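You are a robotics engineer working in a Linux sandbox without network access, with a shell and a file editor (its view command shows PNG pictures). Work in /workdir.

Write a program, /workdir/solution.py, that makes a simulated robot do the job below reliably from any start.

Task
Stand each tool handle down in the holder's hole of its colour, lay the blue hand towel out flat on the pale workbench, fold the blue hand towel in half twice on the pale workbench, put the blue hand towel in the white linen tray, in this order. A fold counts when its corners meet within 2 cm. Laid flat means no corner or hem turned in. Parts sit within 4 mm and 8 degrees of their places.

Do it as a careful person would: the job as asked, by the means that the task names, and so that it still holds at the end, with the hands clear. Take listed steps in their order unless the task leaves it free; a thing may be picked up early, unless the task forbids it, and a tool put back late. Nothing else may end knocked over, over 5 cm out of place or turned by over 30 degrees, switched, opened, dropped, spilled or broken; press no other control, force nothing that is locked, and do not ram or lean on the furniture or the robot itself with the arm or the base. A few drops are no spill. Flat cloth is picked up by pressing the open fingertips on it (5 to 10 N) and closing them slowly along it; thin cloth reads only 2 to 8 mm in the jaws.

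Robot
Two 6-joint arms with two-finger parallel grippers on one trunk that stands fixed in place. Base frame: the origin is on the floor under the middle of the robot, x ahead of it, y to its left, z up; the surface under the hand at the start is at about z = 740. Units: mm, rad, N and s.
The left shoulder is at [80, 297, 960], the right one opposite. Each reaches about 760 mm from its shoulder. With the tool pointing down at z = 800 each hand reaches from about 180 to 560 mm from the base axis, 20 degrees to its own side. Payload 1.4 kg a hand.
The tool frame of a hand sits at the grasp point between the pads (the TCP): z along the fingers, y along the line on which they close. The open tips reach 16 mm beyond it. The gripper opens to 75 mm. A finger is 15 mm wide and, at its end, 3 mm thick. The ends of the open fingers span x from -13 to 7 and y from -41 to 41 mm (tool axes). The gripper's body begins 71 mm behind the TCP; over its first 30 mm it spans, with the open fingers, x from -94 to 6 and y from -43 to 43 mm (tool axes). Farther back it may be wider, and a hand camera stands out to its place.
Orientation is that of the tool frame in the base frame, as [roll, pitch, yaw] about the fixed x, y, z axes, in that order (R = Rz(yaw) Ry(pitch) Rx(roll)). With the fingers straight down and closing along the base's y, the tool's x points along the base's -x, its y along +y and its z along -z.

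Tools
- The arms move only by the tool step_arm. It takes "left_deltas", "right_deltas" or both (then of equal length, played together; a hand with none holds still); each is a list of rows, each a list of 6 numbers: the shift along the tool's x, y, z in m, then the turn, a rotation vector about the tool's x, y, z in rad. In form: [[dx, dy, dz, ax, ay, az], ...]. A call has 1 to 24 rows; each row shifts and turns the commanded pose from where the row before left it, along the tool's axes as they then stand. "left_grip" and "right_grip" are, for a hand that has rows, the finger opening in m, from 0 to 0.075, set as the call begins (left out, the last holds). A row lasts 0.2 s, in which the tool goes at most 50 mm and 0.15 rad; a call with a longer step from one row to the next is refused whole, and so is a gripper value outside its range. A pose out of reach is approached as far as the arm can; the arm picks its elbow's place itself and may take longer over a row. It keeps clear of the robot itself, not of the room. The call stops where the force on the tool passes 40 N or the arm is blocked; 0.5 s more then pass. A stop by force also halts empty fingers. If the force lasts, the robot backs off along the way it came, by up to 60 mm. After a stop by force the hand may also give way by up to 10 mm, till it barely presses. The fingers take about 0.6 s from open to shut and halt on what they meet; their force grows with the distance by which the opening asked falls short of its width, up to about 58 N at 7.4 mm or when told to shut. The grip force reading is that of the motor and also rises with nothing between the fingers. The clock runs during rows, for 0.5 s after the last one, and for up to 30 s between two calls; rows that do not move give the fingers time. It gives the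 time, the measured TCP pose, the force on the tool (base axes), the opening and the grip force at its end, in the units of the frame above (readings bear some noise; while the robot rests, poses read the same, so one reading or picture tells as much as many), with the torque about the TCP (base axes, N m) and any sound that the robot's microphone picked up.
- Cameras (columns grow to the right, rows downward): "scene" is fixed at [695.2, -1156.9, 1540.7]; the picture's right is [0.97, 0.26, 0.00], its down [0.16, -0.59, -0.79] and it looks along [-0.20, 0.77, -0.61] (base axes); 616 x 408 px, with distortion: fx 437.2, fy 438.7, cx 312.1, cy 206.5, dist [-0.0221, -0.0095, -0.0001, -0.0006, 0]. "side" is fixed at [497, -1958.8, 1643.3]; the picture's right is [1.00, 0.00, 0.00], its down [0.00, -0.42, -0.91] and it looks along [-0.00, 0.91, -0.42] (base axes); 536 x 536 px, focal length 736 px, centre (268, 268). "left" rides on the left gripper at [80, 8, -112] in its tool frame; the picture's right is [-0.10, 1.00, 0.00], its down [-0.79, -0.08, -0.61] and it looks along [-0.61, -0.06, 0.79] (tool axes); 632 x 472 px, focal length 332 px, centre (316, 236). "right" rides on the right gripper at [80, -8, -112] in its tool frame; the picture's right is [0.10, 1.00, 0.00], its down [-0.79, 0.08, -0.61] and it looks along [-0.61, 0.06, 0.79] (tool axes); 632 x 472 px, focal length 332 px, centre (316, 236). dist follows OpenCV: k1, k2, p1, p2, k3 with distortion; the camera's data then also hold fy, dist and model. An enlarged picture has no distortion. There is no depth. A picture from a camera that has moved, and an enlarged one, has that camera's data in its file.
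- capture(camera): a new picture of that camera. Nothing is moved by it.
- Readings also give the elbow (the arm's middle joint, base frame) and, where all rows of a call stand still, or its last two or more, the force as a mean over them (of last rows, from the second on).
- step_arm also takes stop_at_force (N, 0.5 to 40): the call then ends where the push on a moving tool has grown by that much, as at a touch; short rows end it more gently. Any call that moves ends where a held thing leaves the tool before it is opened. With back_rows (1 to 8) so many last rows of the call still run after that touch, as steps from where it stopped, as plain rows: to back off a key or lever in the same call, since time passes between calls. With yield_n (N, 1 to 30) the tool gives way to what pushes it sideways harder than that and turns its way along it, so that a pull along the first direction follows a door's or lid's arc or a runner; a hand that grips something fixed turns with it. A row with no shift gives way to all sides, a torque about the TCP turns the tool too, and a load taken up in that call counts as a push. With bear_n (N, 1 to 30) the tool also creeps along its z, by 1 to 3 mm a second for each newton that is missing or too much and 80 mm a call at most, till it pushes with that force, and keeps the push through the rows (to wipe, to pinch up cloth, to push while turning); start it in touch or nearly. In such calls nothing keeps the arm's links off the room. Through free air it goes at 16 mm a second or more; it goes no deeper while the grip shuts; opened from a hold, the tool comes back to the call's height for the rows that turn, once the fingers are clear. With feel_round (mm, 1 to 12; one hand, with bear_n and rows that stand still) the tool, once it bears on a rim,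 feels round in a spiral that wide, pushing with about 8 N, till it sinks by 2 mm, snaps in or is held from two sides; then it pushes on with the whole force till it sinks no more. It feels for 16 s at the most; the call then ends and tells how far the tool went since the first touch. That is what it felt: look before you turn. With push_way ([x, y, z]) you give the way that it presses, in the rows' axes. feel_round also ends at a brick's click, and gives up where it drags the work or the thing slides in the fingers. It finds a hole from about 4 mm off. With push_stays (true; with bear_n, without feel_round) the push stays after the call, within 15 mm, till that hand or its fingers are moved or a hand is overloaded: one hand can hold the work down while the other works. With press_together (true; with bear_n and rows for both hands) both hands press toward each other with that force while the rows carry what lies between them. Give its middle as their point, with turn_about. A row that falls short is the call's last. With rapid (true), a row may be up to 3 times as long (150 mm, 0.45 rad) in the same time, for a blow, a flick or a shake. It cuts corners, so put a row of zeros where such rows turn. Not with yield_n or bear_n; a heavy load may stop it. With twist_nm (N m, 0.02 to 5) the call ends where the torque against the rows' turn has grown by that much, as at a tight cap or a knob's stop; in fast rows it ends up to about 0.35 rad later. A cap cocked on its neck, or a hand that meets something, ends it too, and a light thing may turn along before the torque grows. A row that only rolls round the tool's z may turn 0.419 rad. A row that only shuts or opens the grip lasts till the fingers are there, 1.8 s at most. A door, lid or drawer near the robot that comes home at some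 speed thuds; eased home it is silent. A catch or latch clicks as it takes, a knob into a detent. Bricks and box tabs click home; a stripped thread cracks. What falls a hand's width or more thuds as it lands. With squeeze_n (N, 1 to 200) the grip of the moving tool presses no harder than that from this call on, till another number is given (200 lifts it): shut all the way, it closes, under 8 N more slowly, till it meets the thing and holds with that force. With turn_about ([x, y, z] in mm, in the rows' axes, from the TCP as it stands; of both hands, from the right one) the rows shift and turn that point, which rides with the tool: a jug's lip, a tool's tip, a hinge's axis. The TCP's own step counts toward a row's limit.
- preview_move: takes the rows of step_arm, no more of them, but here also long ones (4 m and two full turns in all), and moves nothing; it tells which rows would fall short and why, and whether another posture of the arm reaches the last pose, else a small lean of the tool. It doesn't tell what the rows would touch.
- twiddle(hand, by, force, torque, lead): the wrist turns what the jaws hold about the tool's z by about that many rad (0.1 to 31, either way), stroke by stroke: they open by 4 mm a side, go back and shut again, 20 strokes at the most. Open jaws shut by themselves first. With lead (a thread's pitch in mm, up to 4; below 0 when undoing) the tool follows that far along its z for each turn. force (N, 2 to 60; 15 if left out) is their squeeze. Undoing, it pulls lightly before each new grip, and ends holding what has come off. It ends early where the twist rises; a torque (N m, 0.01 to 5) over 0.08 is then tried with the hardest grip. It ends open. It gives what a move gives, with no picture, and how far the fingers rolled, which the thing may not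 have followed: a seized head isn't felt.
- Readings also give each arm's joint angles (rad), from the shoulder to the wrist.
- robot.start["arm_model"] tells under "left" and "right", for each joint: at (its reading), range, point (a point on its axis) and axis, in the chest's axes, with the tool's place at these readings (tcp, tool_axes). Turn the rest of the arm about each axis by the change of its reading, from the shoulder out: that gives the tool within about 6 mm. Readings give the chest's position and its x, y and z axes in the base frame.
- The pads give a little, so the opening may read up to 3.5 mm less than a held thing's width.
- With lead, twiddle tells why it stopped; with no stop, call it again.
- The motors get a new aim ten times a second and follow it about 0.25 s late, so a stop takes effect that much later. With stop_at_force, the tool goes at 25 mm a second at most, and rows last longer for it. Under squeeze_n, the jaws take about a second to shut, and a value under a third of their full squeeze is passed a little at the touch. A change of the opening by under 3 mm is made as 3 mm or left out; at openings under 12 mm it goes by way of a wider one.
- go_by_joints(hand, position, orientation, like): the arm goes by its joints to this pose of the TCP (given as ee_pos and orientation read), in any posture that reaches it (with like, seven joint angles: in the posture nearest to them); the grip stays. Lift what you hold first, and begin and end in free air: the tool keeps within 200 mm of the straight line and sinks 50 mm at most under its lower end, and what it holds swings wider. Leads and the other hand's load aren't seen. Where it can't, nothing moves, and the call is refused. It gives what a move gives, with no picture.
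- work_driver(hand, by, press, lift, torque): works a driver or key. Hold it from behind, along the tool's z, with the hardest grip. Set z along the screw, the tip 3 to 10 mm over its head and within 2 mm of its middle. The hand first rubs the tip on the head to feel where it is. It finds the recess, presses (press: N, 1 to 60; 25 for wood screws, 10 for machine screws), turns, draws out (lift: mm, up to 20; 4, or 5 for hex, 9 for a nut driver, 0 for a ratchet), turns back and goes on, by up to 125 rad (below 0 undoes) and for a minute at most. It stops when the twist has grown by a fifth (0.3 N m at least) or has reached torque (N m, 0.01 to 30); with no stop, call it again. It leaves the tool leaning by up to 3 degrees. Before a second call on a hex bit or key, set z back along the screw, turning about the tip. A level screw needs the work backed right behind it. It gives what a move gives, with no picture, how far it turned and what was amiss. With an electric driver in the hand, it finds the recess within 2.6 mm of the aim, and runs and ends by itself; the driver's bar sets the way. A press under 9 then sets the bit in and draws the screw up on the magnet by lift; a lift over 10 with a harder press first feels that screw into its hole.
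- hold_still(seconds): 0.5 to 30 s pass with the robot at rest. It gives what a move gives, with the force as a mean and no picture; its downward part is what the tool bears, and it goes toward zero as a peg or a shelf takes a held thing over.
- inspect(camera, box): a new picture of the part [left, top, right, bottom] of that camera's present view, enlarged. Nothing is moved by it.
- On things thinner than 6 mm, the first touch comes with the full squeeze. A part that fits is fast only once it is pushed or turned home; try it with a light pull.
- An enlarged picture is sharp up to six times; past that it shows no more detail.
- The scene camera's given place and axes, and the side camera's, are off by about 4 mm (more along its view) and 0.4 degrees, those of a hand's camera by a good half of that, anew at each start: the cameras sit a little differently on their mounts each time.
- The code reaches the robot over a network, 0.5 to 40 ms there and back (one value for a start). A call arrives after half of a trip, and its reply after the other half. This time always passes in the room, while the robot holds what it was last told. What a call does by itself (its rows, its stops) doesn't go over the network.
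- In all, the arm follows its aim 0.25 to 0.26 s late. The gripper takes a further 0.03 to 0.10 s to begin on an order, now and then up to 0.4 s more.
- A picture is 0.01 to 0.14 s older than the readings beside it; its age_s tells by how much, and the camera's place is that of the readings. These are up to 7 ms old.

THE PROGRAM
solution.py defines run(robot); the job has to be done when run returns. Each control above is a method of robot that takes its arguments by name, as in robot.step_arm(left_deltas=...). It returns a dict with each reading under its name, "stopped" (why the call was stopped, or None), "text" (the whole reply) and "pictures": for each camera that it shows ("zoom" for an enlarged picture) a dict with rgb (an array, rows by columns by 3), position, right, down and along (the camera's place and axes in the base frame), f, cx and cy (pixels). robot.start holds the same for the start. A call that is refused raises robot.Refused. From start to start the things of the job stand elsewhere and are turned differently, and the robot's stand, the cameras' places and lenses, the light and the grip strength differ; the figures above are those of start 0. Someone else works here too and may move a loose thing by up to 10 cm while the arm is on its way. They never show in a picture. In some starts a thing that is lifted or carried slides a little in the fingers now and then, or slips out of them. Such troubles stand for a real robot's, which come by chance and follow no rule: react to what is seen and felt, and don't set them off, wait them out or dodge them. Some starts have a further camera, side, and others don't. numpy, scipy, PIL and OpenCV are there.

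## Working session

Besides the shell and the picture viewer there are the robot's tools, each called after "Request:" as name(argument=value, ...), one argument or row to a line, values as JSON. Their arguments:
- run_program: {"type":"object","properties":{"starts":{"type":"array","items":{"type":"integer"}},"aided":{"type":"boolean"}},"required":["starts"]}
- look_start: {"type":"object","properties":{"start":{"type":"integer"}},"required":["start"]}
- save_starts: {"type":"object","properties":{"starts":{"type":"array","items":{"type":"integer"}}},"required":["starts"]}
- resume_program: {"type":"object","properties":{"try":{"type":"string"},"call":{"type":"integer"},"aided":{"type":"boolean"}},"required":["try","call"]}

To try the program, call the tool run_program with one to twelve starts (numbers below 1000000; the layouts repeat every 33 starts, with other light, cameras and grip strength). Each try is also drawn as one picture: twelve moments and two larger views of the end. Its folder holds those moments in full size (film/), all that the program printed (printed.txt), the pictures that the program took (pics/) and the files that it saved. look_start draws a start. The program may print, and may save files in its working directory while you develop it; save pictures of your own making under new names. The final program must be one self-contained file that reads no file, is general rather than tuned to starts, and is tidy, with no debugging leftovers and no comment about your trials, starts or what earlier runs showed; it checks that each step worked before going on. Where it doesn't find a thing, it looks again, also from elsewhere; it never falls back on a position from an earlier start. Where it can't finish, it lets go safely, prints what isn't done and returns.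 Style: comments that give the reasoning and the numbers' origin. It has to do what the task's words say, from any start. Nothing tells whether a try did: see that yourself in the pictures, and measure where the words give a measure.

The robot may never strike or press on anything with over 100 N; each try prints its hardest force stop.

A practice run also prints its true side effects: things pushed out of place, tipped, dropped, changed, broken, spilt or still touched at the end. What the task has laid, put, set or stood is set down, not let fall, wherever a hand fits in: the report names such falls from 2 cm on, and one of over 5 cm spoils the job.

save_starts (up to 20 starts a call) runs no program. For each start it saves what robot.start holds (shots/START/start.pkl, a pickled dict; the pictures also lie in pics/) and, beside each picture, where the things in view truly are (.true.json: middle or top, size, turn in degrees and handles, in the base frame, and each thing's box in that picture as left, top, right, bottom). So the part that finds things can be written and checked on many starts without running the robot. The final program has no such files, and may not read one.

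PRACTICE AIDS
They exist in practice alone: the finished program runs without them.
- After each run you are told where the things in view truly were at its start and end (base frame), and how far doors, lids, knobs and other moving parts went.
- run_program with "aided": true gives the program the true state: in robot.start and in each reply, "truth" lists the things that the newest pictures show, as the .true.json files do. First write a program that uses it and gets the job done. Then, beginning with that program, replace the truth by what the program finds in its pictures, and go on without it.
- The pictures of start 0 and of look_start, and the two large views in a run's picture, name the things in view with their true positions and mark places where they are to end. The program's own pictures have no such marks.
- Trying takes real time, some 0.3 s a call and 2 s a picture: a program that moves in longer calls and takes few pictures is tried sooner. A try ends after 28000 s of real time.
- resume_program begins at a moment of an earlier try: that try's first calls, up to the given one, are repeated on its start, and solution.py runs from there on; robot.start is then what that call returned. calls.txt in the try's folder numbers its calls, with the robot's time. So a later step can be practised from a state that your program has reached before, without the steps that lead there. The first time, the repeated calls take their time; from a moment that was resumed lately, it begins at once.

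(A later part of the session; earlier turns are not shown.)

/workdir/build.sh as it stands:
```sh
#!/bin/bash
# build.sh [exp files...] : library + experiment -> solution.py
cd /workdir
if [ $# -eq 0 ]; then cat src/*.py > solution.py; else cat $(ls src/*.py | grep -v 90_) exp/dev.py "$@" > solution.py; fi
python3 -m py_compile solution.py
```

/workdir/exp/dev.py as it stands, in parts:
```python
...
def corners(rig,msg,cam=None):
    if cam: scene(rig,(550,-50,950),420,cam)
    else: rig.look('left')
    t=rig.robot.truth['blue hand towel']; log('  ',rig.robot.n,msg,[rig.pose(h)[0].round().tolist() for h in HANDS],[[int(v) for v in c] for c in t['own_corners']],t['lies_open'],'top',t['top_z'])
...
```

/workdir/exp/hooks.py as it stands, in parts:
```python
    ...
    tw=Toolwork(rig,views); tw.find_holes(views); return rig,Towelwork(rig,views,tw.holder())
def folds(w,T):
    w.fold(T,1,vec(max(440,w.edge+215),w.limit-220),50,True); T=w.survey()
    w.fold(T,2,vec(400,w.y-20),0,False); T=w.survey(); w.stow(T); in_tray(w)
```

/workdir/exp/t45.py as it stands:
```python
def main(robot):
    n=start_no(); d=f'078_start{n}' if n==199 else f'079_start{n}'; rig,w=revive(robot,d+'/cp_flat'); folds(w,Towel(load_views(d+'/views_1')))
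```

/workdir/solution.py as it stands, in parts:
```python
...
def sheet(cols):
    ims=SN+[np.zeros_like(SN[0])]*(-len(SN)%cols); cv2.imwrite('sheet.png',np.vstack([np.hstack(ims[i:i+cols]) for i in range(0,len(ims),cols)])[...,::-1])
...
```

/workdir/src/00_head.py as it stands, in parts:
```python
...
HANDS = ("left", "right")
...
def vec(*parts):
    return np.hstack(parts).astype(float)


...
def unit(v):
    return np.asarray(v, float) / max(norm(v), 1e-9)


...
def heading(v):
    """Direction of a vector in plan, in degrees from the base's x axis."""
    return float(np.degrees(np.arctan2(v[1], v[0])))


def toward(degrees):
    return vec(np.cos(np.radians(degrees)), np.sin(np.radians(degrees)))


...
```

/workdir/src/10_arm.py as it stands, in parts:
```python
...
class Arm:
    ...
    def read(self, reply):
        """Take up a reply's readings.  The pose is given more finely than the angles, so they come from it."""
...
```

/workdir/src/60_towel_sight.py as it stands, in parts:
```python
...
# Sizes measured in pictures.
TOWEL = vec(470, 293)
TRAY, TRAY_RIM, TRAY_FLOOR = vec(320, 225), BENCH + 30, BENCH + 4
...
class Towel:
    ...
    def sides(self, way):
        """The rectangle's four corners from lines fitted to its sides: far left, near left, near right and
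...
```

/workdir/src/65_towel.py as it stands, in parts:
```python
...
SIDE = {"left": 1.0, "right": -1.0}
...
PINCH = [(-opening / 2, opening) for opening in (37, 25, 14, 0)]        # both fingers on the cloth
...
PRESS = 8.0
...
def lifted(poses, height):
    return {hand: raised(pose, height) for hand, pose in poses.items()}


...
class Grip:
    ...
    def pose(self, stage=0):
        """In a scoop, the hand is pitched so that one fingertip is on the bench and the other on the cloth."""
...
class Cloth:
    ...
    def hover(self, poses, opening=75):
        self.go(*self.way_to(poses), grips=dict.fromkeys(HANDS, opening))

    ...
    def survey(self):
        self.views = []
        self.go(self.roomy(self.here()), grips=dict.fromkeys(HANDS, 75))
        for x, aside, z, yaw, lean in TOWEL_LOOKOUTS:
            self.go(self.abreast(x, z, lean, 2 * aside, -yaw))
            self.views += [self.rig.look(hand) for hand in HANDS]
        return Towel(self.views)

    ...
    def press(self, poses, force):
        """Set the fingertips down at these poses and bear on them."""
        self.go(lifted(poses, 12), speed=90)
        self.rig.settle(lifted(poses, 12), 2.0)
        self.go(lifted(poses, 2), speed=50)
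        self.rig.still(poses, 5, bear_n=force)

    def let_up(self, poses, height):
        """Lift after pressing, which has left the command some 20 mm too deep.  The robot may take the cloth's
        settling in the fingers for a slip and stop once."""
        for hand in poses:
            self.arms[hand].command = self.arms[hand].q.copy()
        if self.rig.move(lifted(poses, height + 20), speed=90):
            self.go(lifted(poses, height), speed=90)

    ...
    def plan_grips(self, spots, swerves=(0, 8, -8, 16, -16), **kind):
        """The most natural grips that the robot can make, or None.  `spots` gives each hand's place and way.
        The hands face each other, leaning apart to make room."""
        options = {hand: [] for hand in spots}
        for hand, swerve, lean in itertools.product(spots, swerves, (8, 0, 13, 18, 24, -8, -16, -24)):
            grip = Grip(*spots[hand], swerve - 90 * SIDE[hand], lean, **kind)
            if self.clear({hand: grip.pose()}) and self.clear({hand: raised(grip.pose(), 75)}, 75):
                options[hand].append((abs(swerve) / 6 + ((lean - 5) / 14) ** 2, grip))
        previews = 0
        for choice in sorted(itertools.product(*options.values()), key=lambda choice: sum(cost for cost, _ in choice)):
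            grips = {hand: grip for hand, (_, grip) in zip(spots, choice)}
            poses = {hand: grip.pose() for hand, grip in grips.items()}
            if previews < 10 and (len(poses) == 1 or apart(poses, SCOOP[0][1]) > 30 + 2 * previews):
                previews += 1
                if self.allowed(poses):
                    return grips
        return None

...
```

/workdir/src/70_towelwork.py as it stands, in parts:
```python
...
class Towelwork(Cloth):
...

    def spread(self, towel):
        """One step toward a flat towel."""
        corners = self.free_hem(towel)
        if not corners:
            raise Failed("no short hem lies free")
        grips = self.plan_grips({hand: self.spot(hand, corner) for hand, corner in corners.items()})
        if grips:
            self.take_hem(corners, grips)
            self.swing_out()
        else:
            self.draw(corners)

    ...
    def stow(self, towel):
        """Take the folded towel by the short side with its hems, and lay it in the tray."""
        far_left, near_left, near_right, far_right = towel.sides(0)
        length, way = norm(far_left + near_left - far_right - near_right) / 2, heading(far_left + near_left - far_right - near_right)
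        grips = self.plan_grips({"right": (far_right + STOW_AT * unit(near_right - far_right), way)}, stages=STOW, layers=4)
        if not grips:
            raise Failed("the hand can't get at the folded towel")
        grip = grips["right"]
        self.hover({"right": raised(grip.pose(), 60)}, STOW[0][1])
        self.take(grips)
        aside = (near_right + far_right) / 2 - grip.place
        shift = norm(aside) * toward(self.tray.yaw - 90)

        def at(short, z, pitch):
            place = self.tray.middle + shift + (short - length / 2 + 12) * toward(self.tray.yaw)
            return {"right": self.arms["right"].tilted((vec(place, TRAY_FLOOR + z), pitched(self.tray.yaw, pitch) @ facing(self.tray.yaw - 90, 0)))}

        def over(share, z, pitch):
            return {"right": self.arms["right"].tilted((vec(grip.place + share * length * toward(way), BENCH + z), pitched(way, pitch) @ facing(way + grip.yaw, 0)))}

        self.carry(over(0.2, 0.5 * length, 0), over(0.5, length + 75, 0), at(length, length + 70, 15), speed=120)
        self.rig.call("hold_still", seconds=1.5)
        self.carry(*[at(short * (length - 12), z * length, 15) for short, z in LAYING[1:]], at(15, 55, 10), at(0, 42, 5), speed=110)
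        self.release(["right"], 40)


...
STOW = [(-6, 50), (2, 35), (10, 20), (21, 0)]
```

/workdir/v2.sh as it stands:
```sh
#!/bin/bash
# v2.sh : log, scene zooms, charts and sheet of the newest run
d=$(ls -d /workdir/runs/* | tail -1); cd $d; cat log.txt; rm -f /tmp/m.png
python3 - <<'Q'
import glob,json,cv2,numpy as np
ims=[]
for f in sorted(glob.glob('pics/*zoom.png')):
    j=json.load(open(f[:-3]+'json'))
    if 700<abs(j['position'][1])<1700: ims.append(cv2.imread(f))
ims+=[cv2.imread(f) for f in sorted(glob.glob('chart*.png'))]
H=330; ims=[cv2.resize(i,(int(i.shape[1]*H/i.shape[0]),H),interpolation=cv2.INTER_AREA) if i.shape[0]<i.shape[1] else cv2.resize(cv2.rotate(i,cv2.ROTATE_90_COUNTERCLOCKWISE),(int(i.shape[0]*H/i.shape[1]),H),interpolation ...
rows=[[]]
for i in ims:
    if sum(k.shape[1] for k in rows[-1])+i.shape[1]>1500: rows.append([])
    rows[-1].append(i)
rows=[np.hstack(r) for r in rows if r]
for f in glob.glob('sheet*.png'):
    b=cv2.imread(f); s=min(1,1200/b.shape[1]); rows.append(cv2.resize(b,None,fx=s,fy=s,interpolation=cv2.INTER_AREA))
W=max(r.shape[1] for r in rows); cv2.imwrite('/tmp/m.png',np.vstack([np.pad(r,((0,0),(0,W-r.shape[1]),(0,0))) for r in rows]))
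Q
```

Request:
resume_program(
  try="079_start333",
  call=97,
  aided=true,
)

```text
start 333: the program ran to its end; ended at 133 s after 20 calls; force stops 0; side effects: none; picture: runs/089_start333/film.png
truly, at the start (base frame, mm): clay tool holder middle [512.0, 290.0, 771.0], turned -90.0 degrees; red round brush middle [252.0, 295.0, 767.0], turned 135.0 degrees; blue flat brush middle [297.0, 296.0, 767.0], turned 135.0 degrees; green loop tool middle [342.0, 293.0, 767.0], turned 134.0 degrees; yellow ball tool middle [387.0, 295.0, 767.0], turned 139.0 degrees; black paddle tool middle [432.0, 294.0, 767.0], turned 137.0 degrees; blue hand towel middle [371.0, -109.0, 757.0], its own corners [[438.0, -85.0, 741.0], [466.0, -171.0, 789.0], [339.0, -223.0, 741.0], [176.0, -31.0, 734.0]], 35% lying open; pale workbench top [532.0, -100.0, 740.0], turned -90.0 degrees; kit tray top [418.0, -390.0, 744.0], turned -84.0 degrees; tool rest middle [342.0, 324.0, 757.0], turned -90.0 degrees; tool board middle [387.0, 290.0, 744.0], turned -90.0 degrees
truly, at the end (base frame, mm): clay tool holder middle [512.0, 290.0, 771.0], turned -90.0 degrees; red round brush middle [252.0, 295.0, 767.0], turned 135.0 degrees; blue flat brush middle [297.0, 296.0, 767.0], turned 135.0 degrees; green loop tool middle [342.0, 293.0, 767.0], turned 134.0 degrees; yellow ball tool middle [387.0, 295.0, 767.0], turned 139.0 degrees; black paddle tool middle [432.0, 294.0, 767.0], turned 137.0 degrees; blue hand towel middle [464.0, -10.0, 741.0], its own corners [[698.0, 142.0, 741.0], [705.0, -147.0, 741.0], [234.0, -165.0, 741.0], [223.0, 131.0, 741.0]], 100% lying open; pale workbench top [532.0, -100.0, 740.0], turned -90.0 degrees; kit tray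 top [418.0, -390.0, 744.0], turned -84.0 degrees; tool rest middle [342.0, 324.0, 757.0], turned -90.0 degrees; tool board middle [387.0, 290.0, 744.0], turned -90.0 degrees; white linen tray middle [418.0, -390.0, 755.0], turned -84.0 degrees
EXC Failed('out of reach') [('main', 1756), ('go', 1250)]
```

```bash
cd /workdir && cat runs/089*/log.txt; python3 -c "
import cv2,glob,numpy as np
s=cv2.imread(glob.glob('runs/089*/sheet.png')[0]); t=[s[:,i*400:(i+1)*400] for i in range(6)]
cv2.imwrite('/tmp/m.png',np.vstack([np.hstack(t[0::2]),np.hstack(t[1::2])]))"
```

```text
   102 before [[698, 142, 741], [705, -147, 741], [243, -165, 742], [230, 131, 741]] open 0.99 top 754.0 pairs 468 462 spread 550
   111 pressing [[698, 142, 741], [705, -147, 741], [232, -165, 741], [222, 131, 741]] open 1.0 top 745.0 pairs 476 473 spread 558
   116 pressed [[698, 142, 741], [705, -147, 741], [234, -165, 741], [223, 131, 741]] open 1.0 top 746.0 pairs 475 471 spread 556
   ! 117 ['right hand out of reach, approached as far as the arm can: row 2 (row 2: the arm would meet the other arm; short by 11.0 mm and 0.0 rad)']
```

View /tmp/m.png

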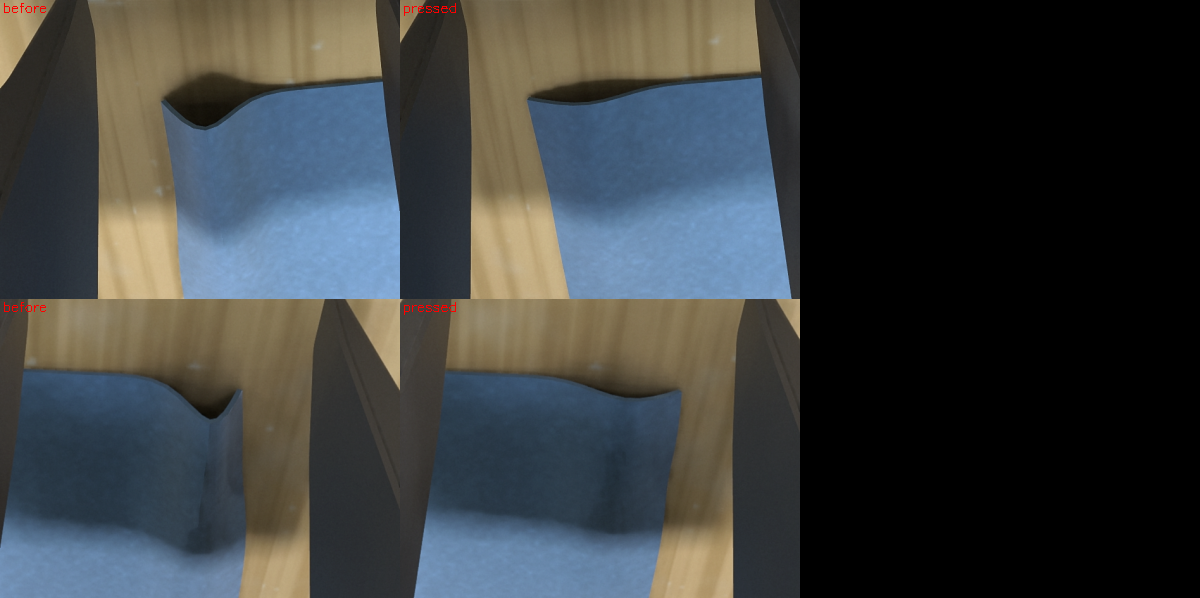

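```bash
cd /workdir && python3 - <<'E'
s=open('src/70_towelwork.py').read()
s=s.replace('''    def spread(self, towel):''','''    def pat(self, towel):
        """Press down the small tents that the scoops have left at the near corners."""
        _, left, right, _ = towel.sides(0)
        across = unit(left - right)
        way = heading(across) - 90
        grips = self.plan_grips({hand: (corner + 14 * toward(way) - 11 * SIDE[hand] * across, way)
                                 for hand, corner in zip(HANDS, (left, right))}, stages=PINCH)
        if grips:
            poses = {hand: grip.pose() for hand, grip in grips.items()}
            self.hover(lifted(poses, 45), 0)
            self.press(poses, PRESS)
            self.let_up(poses, 25)

    def spread(self, towel):''')
s=s.replace("stages=STOW, layers=4)","swerves=(180, 188, 172), stages=STOW, layers=4)")
open('src/70_towelwork.py','w').write(s)
s=open('src/65_towel.py').read()
s=s.replace("abs(swerve) / 6 +","abs(swerve - swerves[0]) / 6 +")
open('src/65_towel.py','w').write(s)
s=open('src/60_towel_sight.py').read()
s=s.replace("TOWEL = vec(470, 293)","TOWEL = vec(472, 294)")
open('src/60_towel_sight.py','w').write(s)
s=open('exp/hooks.py').read()
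s=s.replace("def folds(w,T):\n","def folds(w,T):\n    w.pat(T); T=w.survey()\n")
open('exp/hooks.py','w').write(s)
E
./build.sh exp/snap.py exp/hooks.py exp/t45.py
```

```text
(no output)
```

Request:
resume_program(
  try="079_start335",
  call=103,
  aided=true,
)

```text
start 335: the program ran to its end; ended at 206 s after 64 calls; force stops 0; side effects: none; picture: runs/090_start335/film.png
truly, at the start (base frame, mm): clay tool holder middle [512.0, 290.0, 771.0], turned -90.0 degrees; red round brush middle [252.0, 295.0, 767.0], turned 135.0 degrees; blue flat brush middle [297.0, 296.0, 767.0], turned 135.0 degrees; green loop tool middle [342.0, 293.0, 767.0], turned 134.0 degrees; yellow ball tool middle [387.0, 295.0, 767.0], turned 139.0 degrees; black paddle tool middle [432.0, 294.0, 767.0], turned 137.0 degrees; blue hand towel middle [371.0, -108.0, 757.0], its own corners [[438.0, -85.0, 741.0], [466.0, -171.0, 789.0], [339.0, -223.0, 741.0], [176.0, -31.0, 734.0]], 35% lying open; pale workbench top [532.0, -100.0, 740.0], turned -90.0 degrees; kit tray top [422.0, -388.0, 744.0], turned -82.0 degrees; tool rest middle [342.0, 324.0, 757.0], turned -90.0 degrees; tool board middle [387.0, 290.0, 744.0], turned -90.0 degrees; white linen tray middle [422.0, -388.0, 755.0], turned -82.0 degrees
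truly, at the end (base frame, mm): clay tool holder middle [512.0, 290.0, 771.0], turned -90.0 degrees; red round brush middle [252.0, 295.0, 767.0], turned 135.0 degrees; blue flat brush middle [297.0, 296.0, 767.0], turned 135.0 degrees; green loop tool middle [342.0, 293.0, 767.0], turned 134.0 degrees; yellow ball tool middle [387.0, 295.0, 767.0], turned 139.0 degrees; black paddle tool middle [432.0, 294.0, 767.0], turned 137.0 degrees; blue hand towel middle [457.0, -24.0, 742.0], its own corners [[275.0, -27.0, 743.0], [512.0, -197.0, 741.0], [508.0, -208.0, 746.0], [266.0, -33.0, 741.0]], 51% lying open; pale workbench top [532.0, -100.0, 740.0], turned -90.0 degrees; kit tray top [422.0, -388.0, 744.0], turned -82.0 degrees; tool board middle [387.0, 290.0, 744.0], turned -90.0 degrees; tool rest middle [342.0, 324.0, 757.0], turned -90.0 degrees; white linen tray middle [422.0, -388.0, 755.0], turned -82.0 degrees
EXC Failed("the hands can't get at the towel to fold it") [('main', 1760), ('folds', 1758), ('fold', 1508)]
```

```bash
cd /workdir && ./v2.sh
```

```text
   01 123 open 1.0 top 746.0 rect [460.6 -16.6] 0 [471.5 292. ] stray 4 area 138582.0 edges [289, 473, 296, 474]
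   123     [[691, 132, 741], [690, -157, 741], [217, -161, 746], [217, 135, 741]] open 1.0 top 746.0 pairs 474 473 spread 557
CHECKPOINT 01 call 123 clock 150.9
  take [(array([460., 115.]), 0, -90.0, 8), (array([ 461., -149.]), 0, 90.0, 8)]
  held [2.1, 1.8]
   139 taken [[671, 133, 741], [673, -158, 741], [235, -164, 746], [234, 135, 741]] open 0.94 top 766.0 pairs 437 438 spread 528
   02 157 open 0.51 top 755.0 rect [460.9 -26.4] -36 [294.8 235.3] stray 2 area 69803.0 edges [292, 13, 299, 11]
   157     [[275, -27, 743], [512, -197, 741], [508, -208, 746], [266, -33, 741]] open 0.51 top 755.0 pairs 11 13 spread 299
CHECKPOINT 02 call 157 clock 203.3
```

View /tmp/m.png

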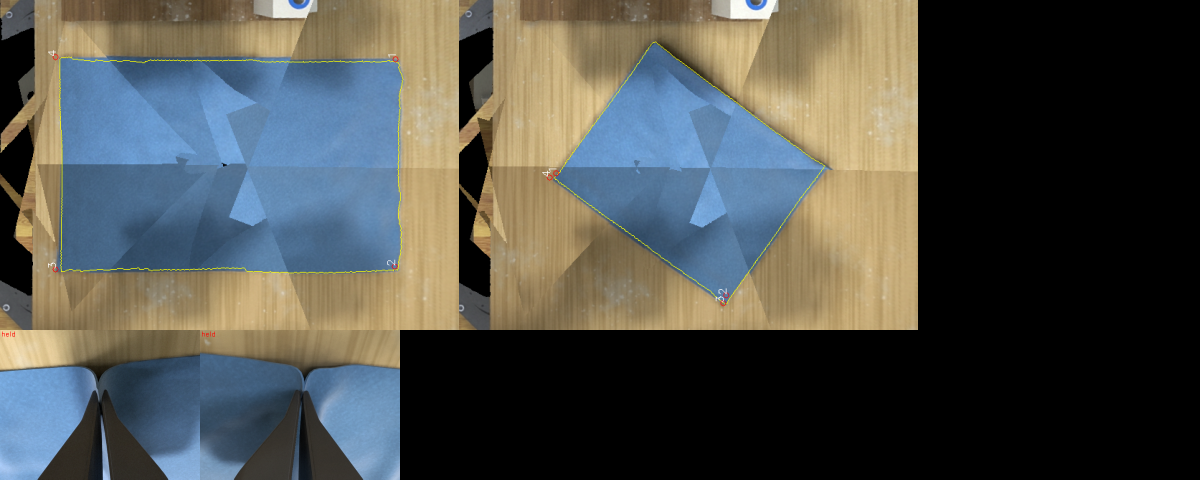

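```bash
cd /workdir && ls src exp && wc -l src/*.py && cat src/00_head.py src/10_arm.py
```

```text
exp:
ba.py
ba2.py
ba3.py
ba4.py
ba5.py
base.py
cal1.py
cal2.py
chain.py
dev.py
feas.py
feas2.py
feas3.py
fk.py
flat.py
fold.py
fold0.py
fr.py
hem.py
hooks.py
lay.py
lib.py
off.py
old65.txt
scoop.py
snap.py
t1.py
t10.py
t11.py
t12.py
t13.py
t14.py
t15.py
t16.py
t17.py
t17r.py
t18.py
t19.py
t2.py
t20.py
t21.py
t22.py
t23.py
t24.py
t25.py
t26.py
t27.py
t28.py
t29.py
t3.py
t30.py
t31.py
t32.py
t33.py
t34.py
t35.py
t36.py
t37.py
t38.py
t39.py
t4.py
t40.py
t41.py
t42.py
t43.py
t44.py
t45.py
t46.py
t5.py
t6.py
t7.py
t8.py
t9.py
tips.py

src:
00_head.py
10_arm.py
20_view.py
30_rig.py
40_calib.py
45_room.py
50_tool_sight.py
55_tools.py
60_towel_sight.py
65_towel.py
70_towelwork.py
   86 src/00_head.py
  156 src/10_arm.py
   92 src/20_view.py
  119 src/30_rig.py
  145 src/40_calib.py
   44 src/45_room.py
  119 src/50_tool_sight.py
  286 src/55_tools.py
  139 src/60_towel_sight.py
  202 src/65_towel.py
  164 src/70_towelwork.py
 1552 total
"""Stand five clay tools in their holder, then spread, fold twice and put away a hand towel.

Units are mm, rad and N in the robot's base frame.  A pose is a pair (point, rotation matrix).
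"""
import itertools

import cv2
import numpy as np
from scipy import ndimage, optimize

HANDS = ("left", "right")
BENCH = 740.0       # height of the bench top; the calibration pins the frame to it
TIP = 16.0          # the fingertips reach this far beyond the TCP
UP = np.array([0.0, 0.0, 1.0])


class Failed(Exception):
    """A step could not be done."""


class OutOfReach(Failed):
    """No posture of the arm gives the pose."""


# ---------------------------------------------------------------- geometry

def vec(*parts):
    return np.hstack(parts).astype(float)


def norm(v):
    return float(np.linalg.norm(v))


def unit(v):
    return np.asarray(v, float) / max(norm(v), 1e-9)


def turn(rotvec):
    return cv2.Rodrigues(np.asarray(rotvec, float))[0]


def rotvec(rotation):
    axis = 0.5 * vec(rotation[2, 1] - rotation[1, 2], rotation[0, 2] - rotation[2, 0], rotation[1, 0] - rotation[0, 1])
    sine, cosine = norm(axis), 0.5 * (np.trace(rotation) - 1)
    if sine < 1e-4 and cosine < 0:
        return cv2.Rodrigues(np.ascontiguousarray(rotation))[0].ravel()
    return unit(axis) * np.arctan2(sine, cosine)


def heading(v):
    """Direction of a vector in plan, in degrees from the base's x axis."""
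    return float(np.degrees(np.arctan2(v[1], v[0])))


def toward(degrees):
    return vec(np.cos(np.radians(degrees)), np.sin(np.radians(degrees)))


def wrap(degrees):
    return (degrees + 180.0) % 360.0 - 180.0


def cross(a, b):
    return a[..., 0] * b[..., 1] - a[..., 1] * b[..., 0]


def fit_line(points):
    """A point on the line, its direction from first to last, and the points' scatter about it."""
    middle = points.mean(axis=0)
    spread, axes = np.linalg.svd(points - middle, full_matrices=False)[1:]
    return middle, axes[0] * np.sign(axes[0] @ (points[-1] - points[0])), spread[1] / np.sqrt(len(points))


def facing(yaw, lean=0.0):
    """Fingers down, the hand's camera looking toward `yaw`, the fingers leaning that way by `lean` (degrees)."""
    return turn([0, 0, np.radians(yaw)]) @ turn([0, -np.radians(lean), 0]) @ np.diag([-1.0, 1.0, -1.0])


def between(a, b, share):
    return a[0] + share * (b[0] - a[0]), a[1] @ turn(share * rotvec(a[1].T @ b[1]))


def raised(pose, height):
    return pose[0] + height * UP, pose[1]


# ---------------------------------------------------------------- the arms

class Arm:
    """Kinematics of one arm: as its motors read (nominal), and as it truly stands."""

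    JOINTS = [0, 1, 3, 4, 5, 6]     # the third of the seven listed joints is a dummy
    # Measured on this arm: how far each motor trails its command (friction), how far the link trails
    # the motor (gear play), and how far it bends per N m of its own weight.
    FRICTION = np.array([5.0, 12.0, 12.0, 7.0, 6.0, 6.0]) * 1e-3
    PLAY = np.radians([0.15, 0.06, 0.02, 0.08, 0.06, 0.10])
    FLEX = np.radians([0.0, 0.04, 0.10, 0.50, 0.85, 0.50])
    MASSES = np.array([1.2, 1.0, 0.45, 0.4, 0.7])       # kg, upper arm to gripper
    # Spread of the errors that differ at each start: joint zeros, the base's shift and tilt,
    # the camera's shift and turn on its mount.
    SPREAD = vec(np.radians([0.3, 0.4, 0.4, 3.0, 3.0, 3.0]), [12.0] * 3, np.radians([0.4, 0.6]),
                 [2.5] * 3, np.radians([0.25] * 3))

    def __init__(self, hand, start):
        model = start["arm_model"][hand]
        self.hand = hand
        self.side = 1.0 if hand == "left" else -1.0
        self.zero = np.array(model["at"])[self.JOINTS]
        self.limits = np.array(model["range"])[self.JOINTS]
        self.axes = np.array([unit(model["axis"][j]) for j in self.JOINTS])
        self.points = np.array(model["point"])[self.JOINTS] + start["chest position"]
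        self.home = vec(model["tcp"]) + start["chest position"], turn(rotvec(np.array(model["tool_axes"]).T))
        self.errors = np.zeros(len(self.SPREAD))
        self.read(start)
        self.command = self.q.copy()        # the joint angles that the motors are told, as far as known
        self.picture = picture = start["pictures"][hand]
        point, rotation = self.chain(self.q)[:2]
        self.mount = rotation.T @ (picture["position"] - point), turn(rotvec(rotation.T @ camera_axes(picture)))

    def chain(self, q):
        """TCP point and rotation, and each joint's point and axis, for these angles."""
        rotation, shift = np.eye(3), np.zeros(3)
        points, axes = np.empty((6, 3)), np.empty((6, 3))
        for j in range(6):
            points[j], axes[j] = rotation @ self.points[j] + shift, rotation @ self.axes[j]
            rotation = rotation @ turn(self.axes[j] * (q[j] - self.zero[j]))
            shift = points[j] - rotation @ self.points[j]
        return rotation @ self.home[0] + shift, rotation @ self.home[1], points, axes

    def bend(self, q):
        tcp, _, points, axes = self.chain(q)
        centres = np.array([(points[1] + points[2]) / 2, (points[2] + points[3]) / 2, (points[3] + points[4]) / 2,
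                            points[5], 0.6 * points[5] + 0.4 * tcp])
        torque = np.zeros(6)
        for j in range(1, 6):
            lever = self.MASSES[j - 1:] @ (centres[j - 1:] - points[j])
            torque[j] = 9.81e-3 * (lever[0] * axes[j, 1] - lever[1] * axes[j, 0])
        return self.FLEX * torque

    def links(self):
        """Link angles as they stand now, but for the unknown joint zeros."""
        return self.q + self.bend(self.q) - self.PLAY * np.clip((self.command - self.q) / self.FRICTION, -1, 1)

    def true_pose(self, links, errors=None):
        errors = self.errors if errors is None else errors
        point, rotation = self.chain(links + errors[:6])[:2]
        tilt = turn(vec(errors[9:11], 0))
        return tilt @ (point - self.points[0]) + self.points[0] + errors[6:9], tilt @ rotation

    def true_mount(self, errors=None):
        errors = self.errors if errors is None else errors
        return self.mount[0] + errors[11:14], turn(errors[14:17]) @ self.mount[1]

    def camera_pose(self, pose, errors=None):
        offset, axes = self.true_mount(errors)
        return pose[0] + pose[1] @ offset, pose[1] @ axes

    @property
    def pose(self):
        return self.true_pose(self.links())

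    def invert(self, pose, q):
        """Newton's method on the nominal chain, from the posture q."""
        q = q.copy()
        for _ in range(25):
            point, rotation, points, axes = self.chain(q)
            miss = vec(pose[0] - point, 200 * rotvec(pose[1] @ rotation.T))
            if norm(miss) < 0.02:
                return q
            jacobian = np.vstack([np.cross(axes, point - points).T, 200 * axes.T])
            step = np.linalg.solve(jacobian.T @ jacobian + 4 * np.eye(6), jacobian.T @ miss)
            q += step * min(1.0, 0.5 / np.abs(step).max())
        raise OutOfReach(f"the {self.hand} hand can't reach {np.round(pose[0])}")

    def solve(self, pose, seed=None, margin=0.03):
        """Motor angles that truly put the TCP at the pose."""
        tilt = turn(vec(self.errors[9:11], 0))
        nominal = tilt.T @ (pose[0] - self.points[0] - self.errors[6:9]) + self.points[0], tilt.T @ pose[1]
        q = self.invert(nominal, self.q if seed is None else seed) - self.errors[:6]
        q[5] = np.radians(wrap(np.degrees(q[5])))
        q -= self.bend(q)
        # The elbow is straight at 0.24 rad; near there the hand can no longer be steered.
        if q[2] < 0.45 or np.any(q < self.limits[:, 0] + margin) or np.any(q > self.limits[:, 1] - margin):
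            raise OutOfReach(f"the {self.hand} hand can't reach {np.round(pose[0])}")
        return q

    def reaches(self, *poses):
        q = vec(0.4, 0.4, 1.6, 1.0, 1.57, 0.2)      # a middling posture
        try:
            for pose in poses:
                q = self.solve(pose, q, margin=0.07)
        except OutOfReach:
            return False
        return True

    def eased(self, pose):
        """The pose, turned toward the arm's easiest attitude by as little as it takes to reach it."""
        easy = pose[0], facing(heading(pose[0] - self.points[0]), 35)
        return next(filter(self.reaches, (between(pose, easy, share) for share in np.linspace(0, 1, 11))), pose)

    def tilted(self, pose):
        """The pose, its fingers swung away from the shoulder by as little as it takes to reach it."""
        axis = vec(toward(heading(pose[0] - self.points[0]) - 90), 0)
        swung = ((pose[0], turn(np.radians(degrees) * axis) @ pose[1]) for degrees in range(0, 71, 5))
        return next(filter(self.reaches, swung), pose)

    def read(self, reply):
        """Take up a reply's readings.  The pose is given more finely than the angles, so they come from it."""
        roll, pitch, yaw = reply[f"{self.hand}_orientation"]
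        pose = vec(reply[f"{self.hand}_ee_pos"]), turn([0, 0, yaw]) @ turn([0, pitch, 0]) @ turn([roll, 0, 0])
        self.q = np.array(reply[f"{self.hand}_joint angles"])[self.JOINTS]
        try:
            self.q = self.invert(pose, self.q)
        except OutOfReach:
            pass
        self.opening = reply[f"{self.hand}_opening"]
        self.force = vec(reply.get(f"{self.hand}_mean force", reply[f"{self.hand}_force"]))

    def commands(self, poses):
        """Motor commands along the poses, each joint led by its friction and play the way that it moves."""
        known = {-1: self.q}
        for k, pose in enumerate(poses):
            try:
                known[k] = self.solve(pose, known[max(known)])
            except OutOfReach:      # a stretch that is out of reach is bridged in the joints
                if k == len(poses) - 1:
                    raise
        angles = np.array([np.interp(range(len(poses)), list(known), joint) for joint in zip(*known.values())]).T
        q, lead, out = self.q, self.command - self.q, []
        for ahead in angles:
            moves = np.abs(ahead - q) > self.PLAY + 0.0008
            lead = np.where(moves, (self.FRICTION + self.PLAY) * np.sign(ahead - q), lead)
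            q = np.where(moves, ahead, q)
            out.append(q + lead)
        return out

    def row(self, a, b):
        """The row of step_arm that takes the command from the angles a to b."""
        (p, r), (p2, r2) = self.chain(a)[:2], self.chain(b)[:2]
        return vec(r.T @ (p2 - p) / 1000, rotvec(r.T @ r2))
```

```bash
cd /workdir && cat src/65_towel.py
```

```text
# ---------------------------------------------------------------- handling cloth

# Where the left hand goes to look at the towel: x, offset from the middle of the free strip, z, yaw, lean.
# The right hand goes to the mirrored places.
TOWEL_LOOKOUTS = [(320, 190, 965, -80, -10), (290, 140, 990, -8, 0), (480, 140, 1000, -15, 27)]
SIDE = {"left": 1.0, "right": -1.0}
INSET = 16.0        # from a corner to the middle of the fingers, whose ends are 15 mm wide
# Ways to gather a pleat, stage by stage: how far the first finger is past the aim, and the opening.
# A scoop takes up a hem with a pleat only 15 mm high, which falls open again; a higher one topples and tucks the
# hem in.  One finger starts on the bench beside the hem, the other on the cloth, and they meet half way.
SCOOP = [(-4, 37), (2, 25), (7.5, 14), (14.5, 0)]
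PINCH = [(-opening / 2, opening) for opening in (37, 25, 14, 0)]        # both fingers on the cloth
LAYER = 1.6         # the thickness of the cloth under a fingertip
PRESS = 8.0
HOLDS = 1.2         # the least opening that a pleat reads; empty fingers read up to 0.4


def lifted(poses, height):
    return {hand: raised(pose, height) for hand, pose in poses.items()}


def pitched(inward, degrees):
    """The turn that swings the fingers from straight down toward the heading `inward`."""
    return turn(np.radians(degrees) * vec(toward(inward - 90), 0))


class Grip:
    """How a hand takes the cloth: its fingers close along the heading `way`, which at a hem points into the cloth.
    Its yaw is counted from that heading."""

    def __init__(self, place, way, yaw, lean, stages=SCOOP, layers=1):
        self.place, self.way, self.yaw, self.lean, self.stages, self.layers = place, way, yaw, lean, stages, layers

    def pose(self, stage=0):
        """In a scoop, the hand is pitched so that one fingertip is on the bench and the other on the cloth."""
        past, opening = self.stages[stage]
        thick = LAYER * self.layers
        pitch, height = (0, thick) if self.stages is PINCH else (np.degrees(thick / self.stages[0][1]) + 1, 0)
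        rotation = pitched(self.way, pitch) @ facing(self.way + self.yaw, self.lean)
        across = rotation[:, 1] * np.sign(rotation[:2, 1] @ toward(self.way))
        tip = vec(self.place + past * toward(self.way), BENCH + height + 7 * abs(np.sin(np.radians(self.lean))))
        return tip - TIP * rotation[:, 2] + across * opening / 2, rotation


class Cloth:
    """What the hands can do with cloth on the free strip of bench between the tool board and the tray."""

    def __init__(self, rig, views, things):
        self.rig, self.arms = rig, rig.arms
        self.things = things                        # what the hands have to keep clear of, the holder first
        self.limit = things[0].middle[1] - 105      # the board reaches this far from the holder's middle
        self.edge = bench_edge(views, self.limit - 20)
        self.tray = find_tray(views)
        self.y = self.limit - 50 - TOWEL[1] / 2     # the middle of the strip

    # ---- moving

    def go(self, *poses, **options):
        """Move the hands through poses, each a dict by hand; being stopped on the way fails the step."""
        trouble = self.rig.move({hand: [pose[hand] for pose in poses] for hand in poses[0]}, **options)
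        if trouble:
            raise Failed(trouble)

    def abreast(self, x, z, lean, width, yaw=0.0):
        """Both hands side by side over the strip, turned in by `yaw`."""
        return {hand: arm.eased((vec(x, self.y + SIDE[hand] * width / 2, z), facing(-SIDE[hand] * yaw, lean)))
                for hand, arm in self.arms.items()}

    def clear(self, poses, opening=SCOOP[0][1]):
        """Whether the hands reach these poses and touch neither each other nor anything on the bench."""
        boxes = self.things + [BEAM] + ([self.tray] if self.tray else [])
        return (all(clear_of(boxes, pose, opening, 8) and self.arms[hand].reaches(pose) for hand, pose in poses.items())
                and (len(poses) == 1 or apart(poses, opening) > 27))

    def roomy(self, poses):
        """Poses above these, high enough to clear the standing tools.  The right hand makes room for both to turn."""
        most = {"left": np.inf, "right": poses["left"][0][1] - 310}
        return {hand: self.arms[hand].eased((np.clip(point, (285, -np.inf, 935), (540, most[hand], 1050)), rotation))
                for hand, (point, rotation) in poses.items()}

    def here(self):
        return {hand: self.rig.pose(hand) for hand in HANDS}

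    def way_to(self, poses):
        """The way to poses near the bench; a hand that has none stands aside."""
        poses = {**self.abreast(330, 950, 10, 560), **poses}
        return self.roomy(self.here()), self.roomy(poses), poses

    def allowed(self, poses):
        """Whether the robot would take the hands there, with 8 mm to spare toward its own body."""
        return self.rig.allows(*self.way_to({hand: (point - (8, 0, 0), rotation) for hand, (point, rotation) in poses.items()}))

    def hover(self, poses, opening=75):
        self.go(*self.way_to(poses), grips=dict.fromkeys(HANDS, opening))

    # ---- looking

    def survey(self):
        self.views = []
        self.go(self.roomy(self.here()), grips=dict.fromkeys(HANDS, 75))
        for x, aside, z, yaw, lean in TOWEL_LOOKOUTS:
            self.go(self.abreast(x, z, lean, 2 * aside, -yaw))
            self.views += [self.rig.look(hand) for hand in HANDS]
        return Towel(self.views)

    def close_by(self, hand, place, z=CLOTH):
        """The part of the towel round a place, as that hand sees it now."""
        return Towel([self.rig.look(hand)], Grid(place - 100, place + 100, 0.5), z)

    # ---- taking hold

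    def press(self, poses, force):
        """Set the fingertips down at these poses and bear on them."""
        self.go(lifted(poses, 12), speed=90)
        self.rig.settle(lifted(poses, 12), 2.0)
        self.go(lifted(poses, 2), speed=50)
        self.rig.still(poses, 5, bear_n=force)

    def let_up(self, poses, height):
        """Lift after pressing, which has left the command some 20 mm too deep.  The robot may take the cloth's
        settling in the fingers for a slip and stop once."""
        for hand in poses:
            self.arms[hand].command = self.arms[hand].q.copy()
        if self.rig.move(lifted(poses, height + 20), speed=90):
            self.go(lifted(poses, height), speed=90)

    def slide(self, hand, start, end):
        """Draw the cloth over the bench under one hand's fingertips: it slides more easily on wood than on them."""
        for lean, swerve in itertools.product((-12, -24, 0, 12, 24), (30, 60, 0, -30)):
            rotation = facing(heading(start - self.arms[hand].points[0][:2]) + swerve * SIDE[hand], lean)
            first, last = ({hand: (vec(place, CLOTH + 3) - TIP * rotation[:, 2], rotation)} for place in (start, end))
            if self.clear(last, 16) and self.clear(first, 16) and self.allowed(first):
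                break
        else:
            raise Failed("the fingers can't get at the towel to draw it")
        self.hover(lifted(first, 50), 16)
        self.press(first, 4)
        rows = int(norm(end - start) / 16) + 1
        self.rig.follow({hand: [between(first[hand], last[hand], (k + 1) / rows) for k in range(rows)]}, pressing=True, bear_n=4)
        self.let_up({hand: self.rig.pose(hand)}, 50)

    def plan_grips(self, spots, swerves=(0, 8, -8, 16, -16), **kind):
        """The most natural grips that the robot can make, or None.  `spots` gives each hand's place and way.
        The hands face each other, leaning apart to make room."""
        options = {hand: [] for hand in spots}
        for hand, swerve, lean in itertools.product(spots, swerves, (8, 0, 13, 18, 24, -8, -16, -24)):
            grip = Grip(*spots[hand], swerve - 90 * SIDE[hand], lean, **kind)
            if self.clear({hand: grip.pose()}) and self.clear({hand: raised(grip.pose(), 75)}, 75):
                options[hand].append((abs(swerve - swerves[0]) / 6 + ((lean - 5) / 14) ** 2, grip))
        previews = 0
        for choice in sorted(itertools.product(*options.values()), key=lambda choice: sum(cost for cost, _ in choice)):
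            grips = {hand: grip for hand, (_, grip) in zip(spots, choice)}
            poses = {hand: grip.pose() for hand, grip in grips.items()}
            if previews < 10 and (len(poses) == 1 or apart(poses, SCOOP[0][1]) > 30 + 2 * previews):
                previews += 1
                if self.allowed(poses):
                    return grips
        return None

    def take(self, grips):
        """Gather the pleats, with the hands over their places, and lift them a little."""
        openings = [opening for _, opening in next(iter(grips.values())).stages]
        stages = [{hand: grip.pose(stage) for hand, grip in grips.items()} for stage in range(len(openings))]
        self.go(lifted(stages[0], 40), grips=dict.fromkeys(grips, openings[0]))
        self.press(stages[0], PRESS)
        for (before, after), opening in zip(itertools.pairwise(stages), openings[1:]):
            options = {f"{hand}_grip": opening / 1000 for hand in grips}
            for hand, (point, rotation) in before.items():
                # The fingers drag the hand about as they close; most of that is taken back at each stage.
                shift = after[hand][0] - point + 0.6 * vec((point - self.rig.pose(hand)[0])[:2], 0)
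                options[f"{hand}_deltas"] = [[*(rotation.T @ shift / 3000), 0, 0, 0]] * 3
            self.rig.call("step_arm", bear_n=PRESS, **options)
        self.let_up(stages[-1], 20)
        self.check_hold(grips)

    def holding(self):
        return [hand for hand in HANDS if HOLDS < self.arms[hand].opening < 14]

    def check_hold(self, hands):
        if set(hands) - set(self.holding()):
            raise Failed("the towel is not in the fingers")

    def carry(self, *poses, **options):
        self.go(*poses, **options)
        self.check_hold(poses[0])

    def release(self, hands, opening=50):
        self.rig.still(hands, 4, grips=dict.fromkeys(hands, opening))
        self.go({hand: self.arms[hand].tilted(raised(self.rig.pose(hand), 60)) for hand in hands}, speed=80)

    def holds(self, hand, place, z, way, pitch, lean):
        """The pose of a hand that holds cloth which trails toward `way`, as near as its wrist and reach allow."""
        arm = self.arms[hand]
        radial = heading(place - arm.points[0][:2])
        yaw = radial + np.clip(wrap(way - 90 * SIDE[hand] - radial), -104, 104)       # the wrist rolls by 118 degrees
        return arm.tilted((vec(place, z), pitched(way, pitch) @ facing(yaw, lean)))

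    def pair(self, middle, z, way, pitch, width, lean=8):
        """Both hands, facing each other along an edge of the cloth that runs across the heading `way`."""
        return {hand: self.holds(hand, middle + SIDE[hand] * width / 2 * toward(way + 90), z, way, pitch, lean) for hand in HANDS}
```

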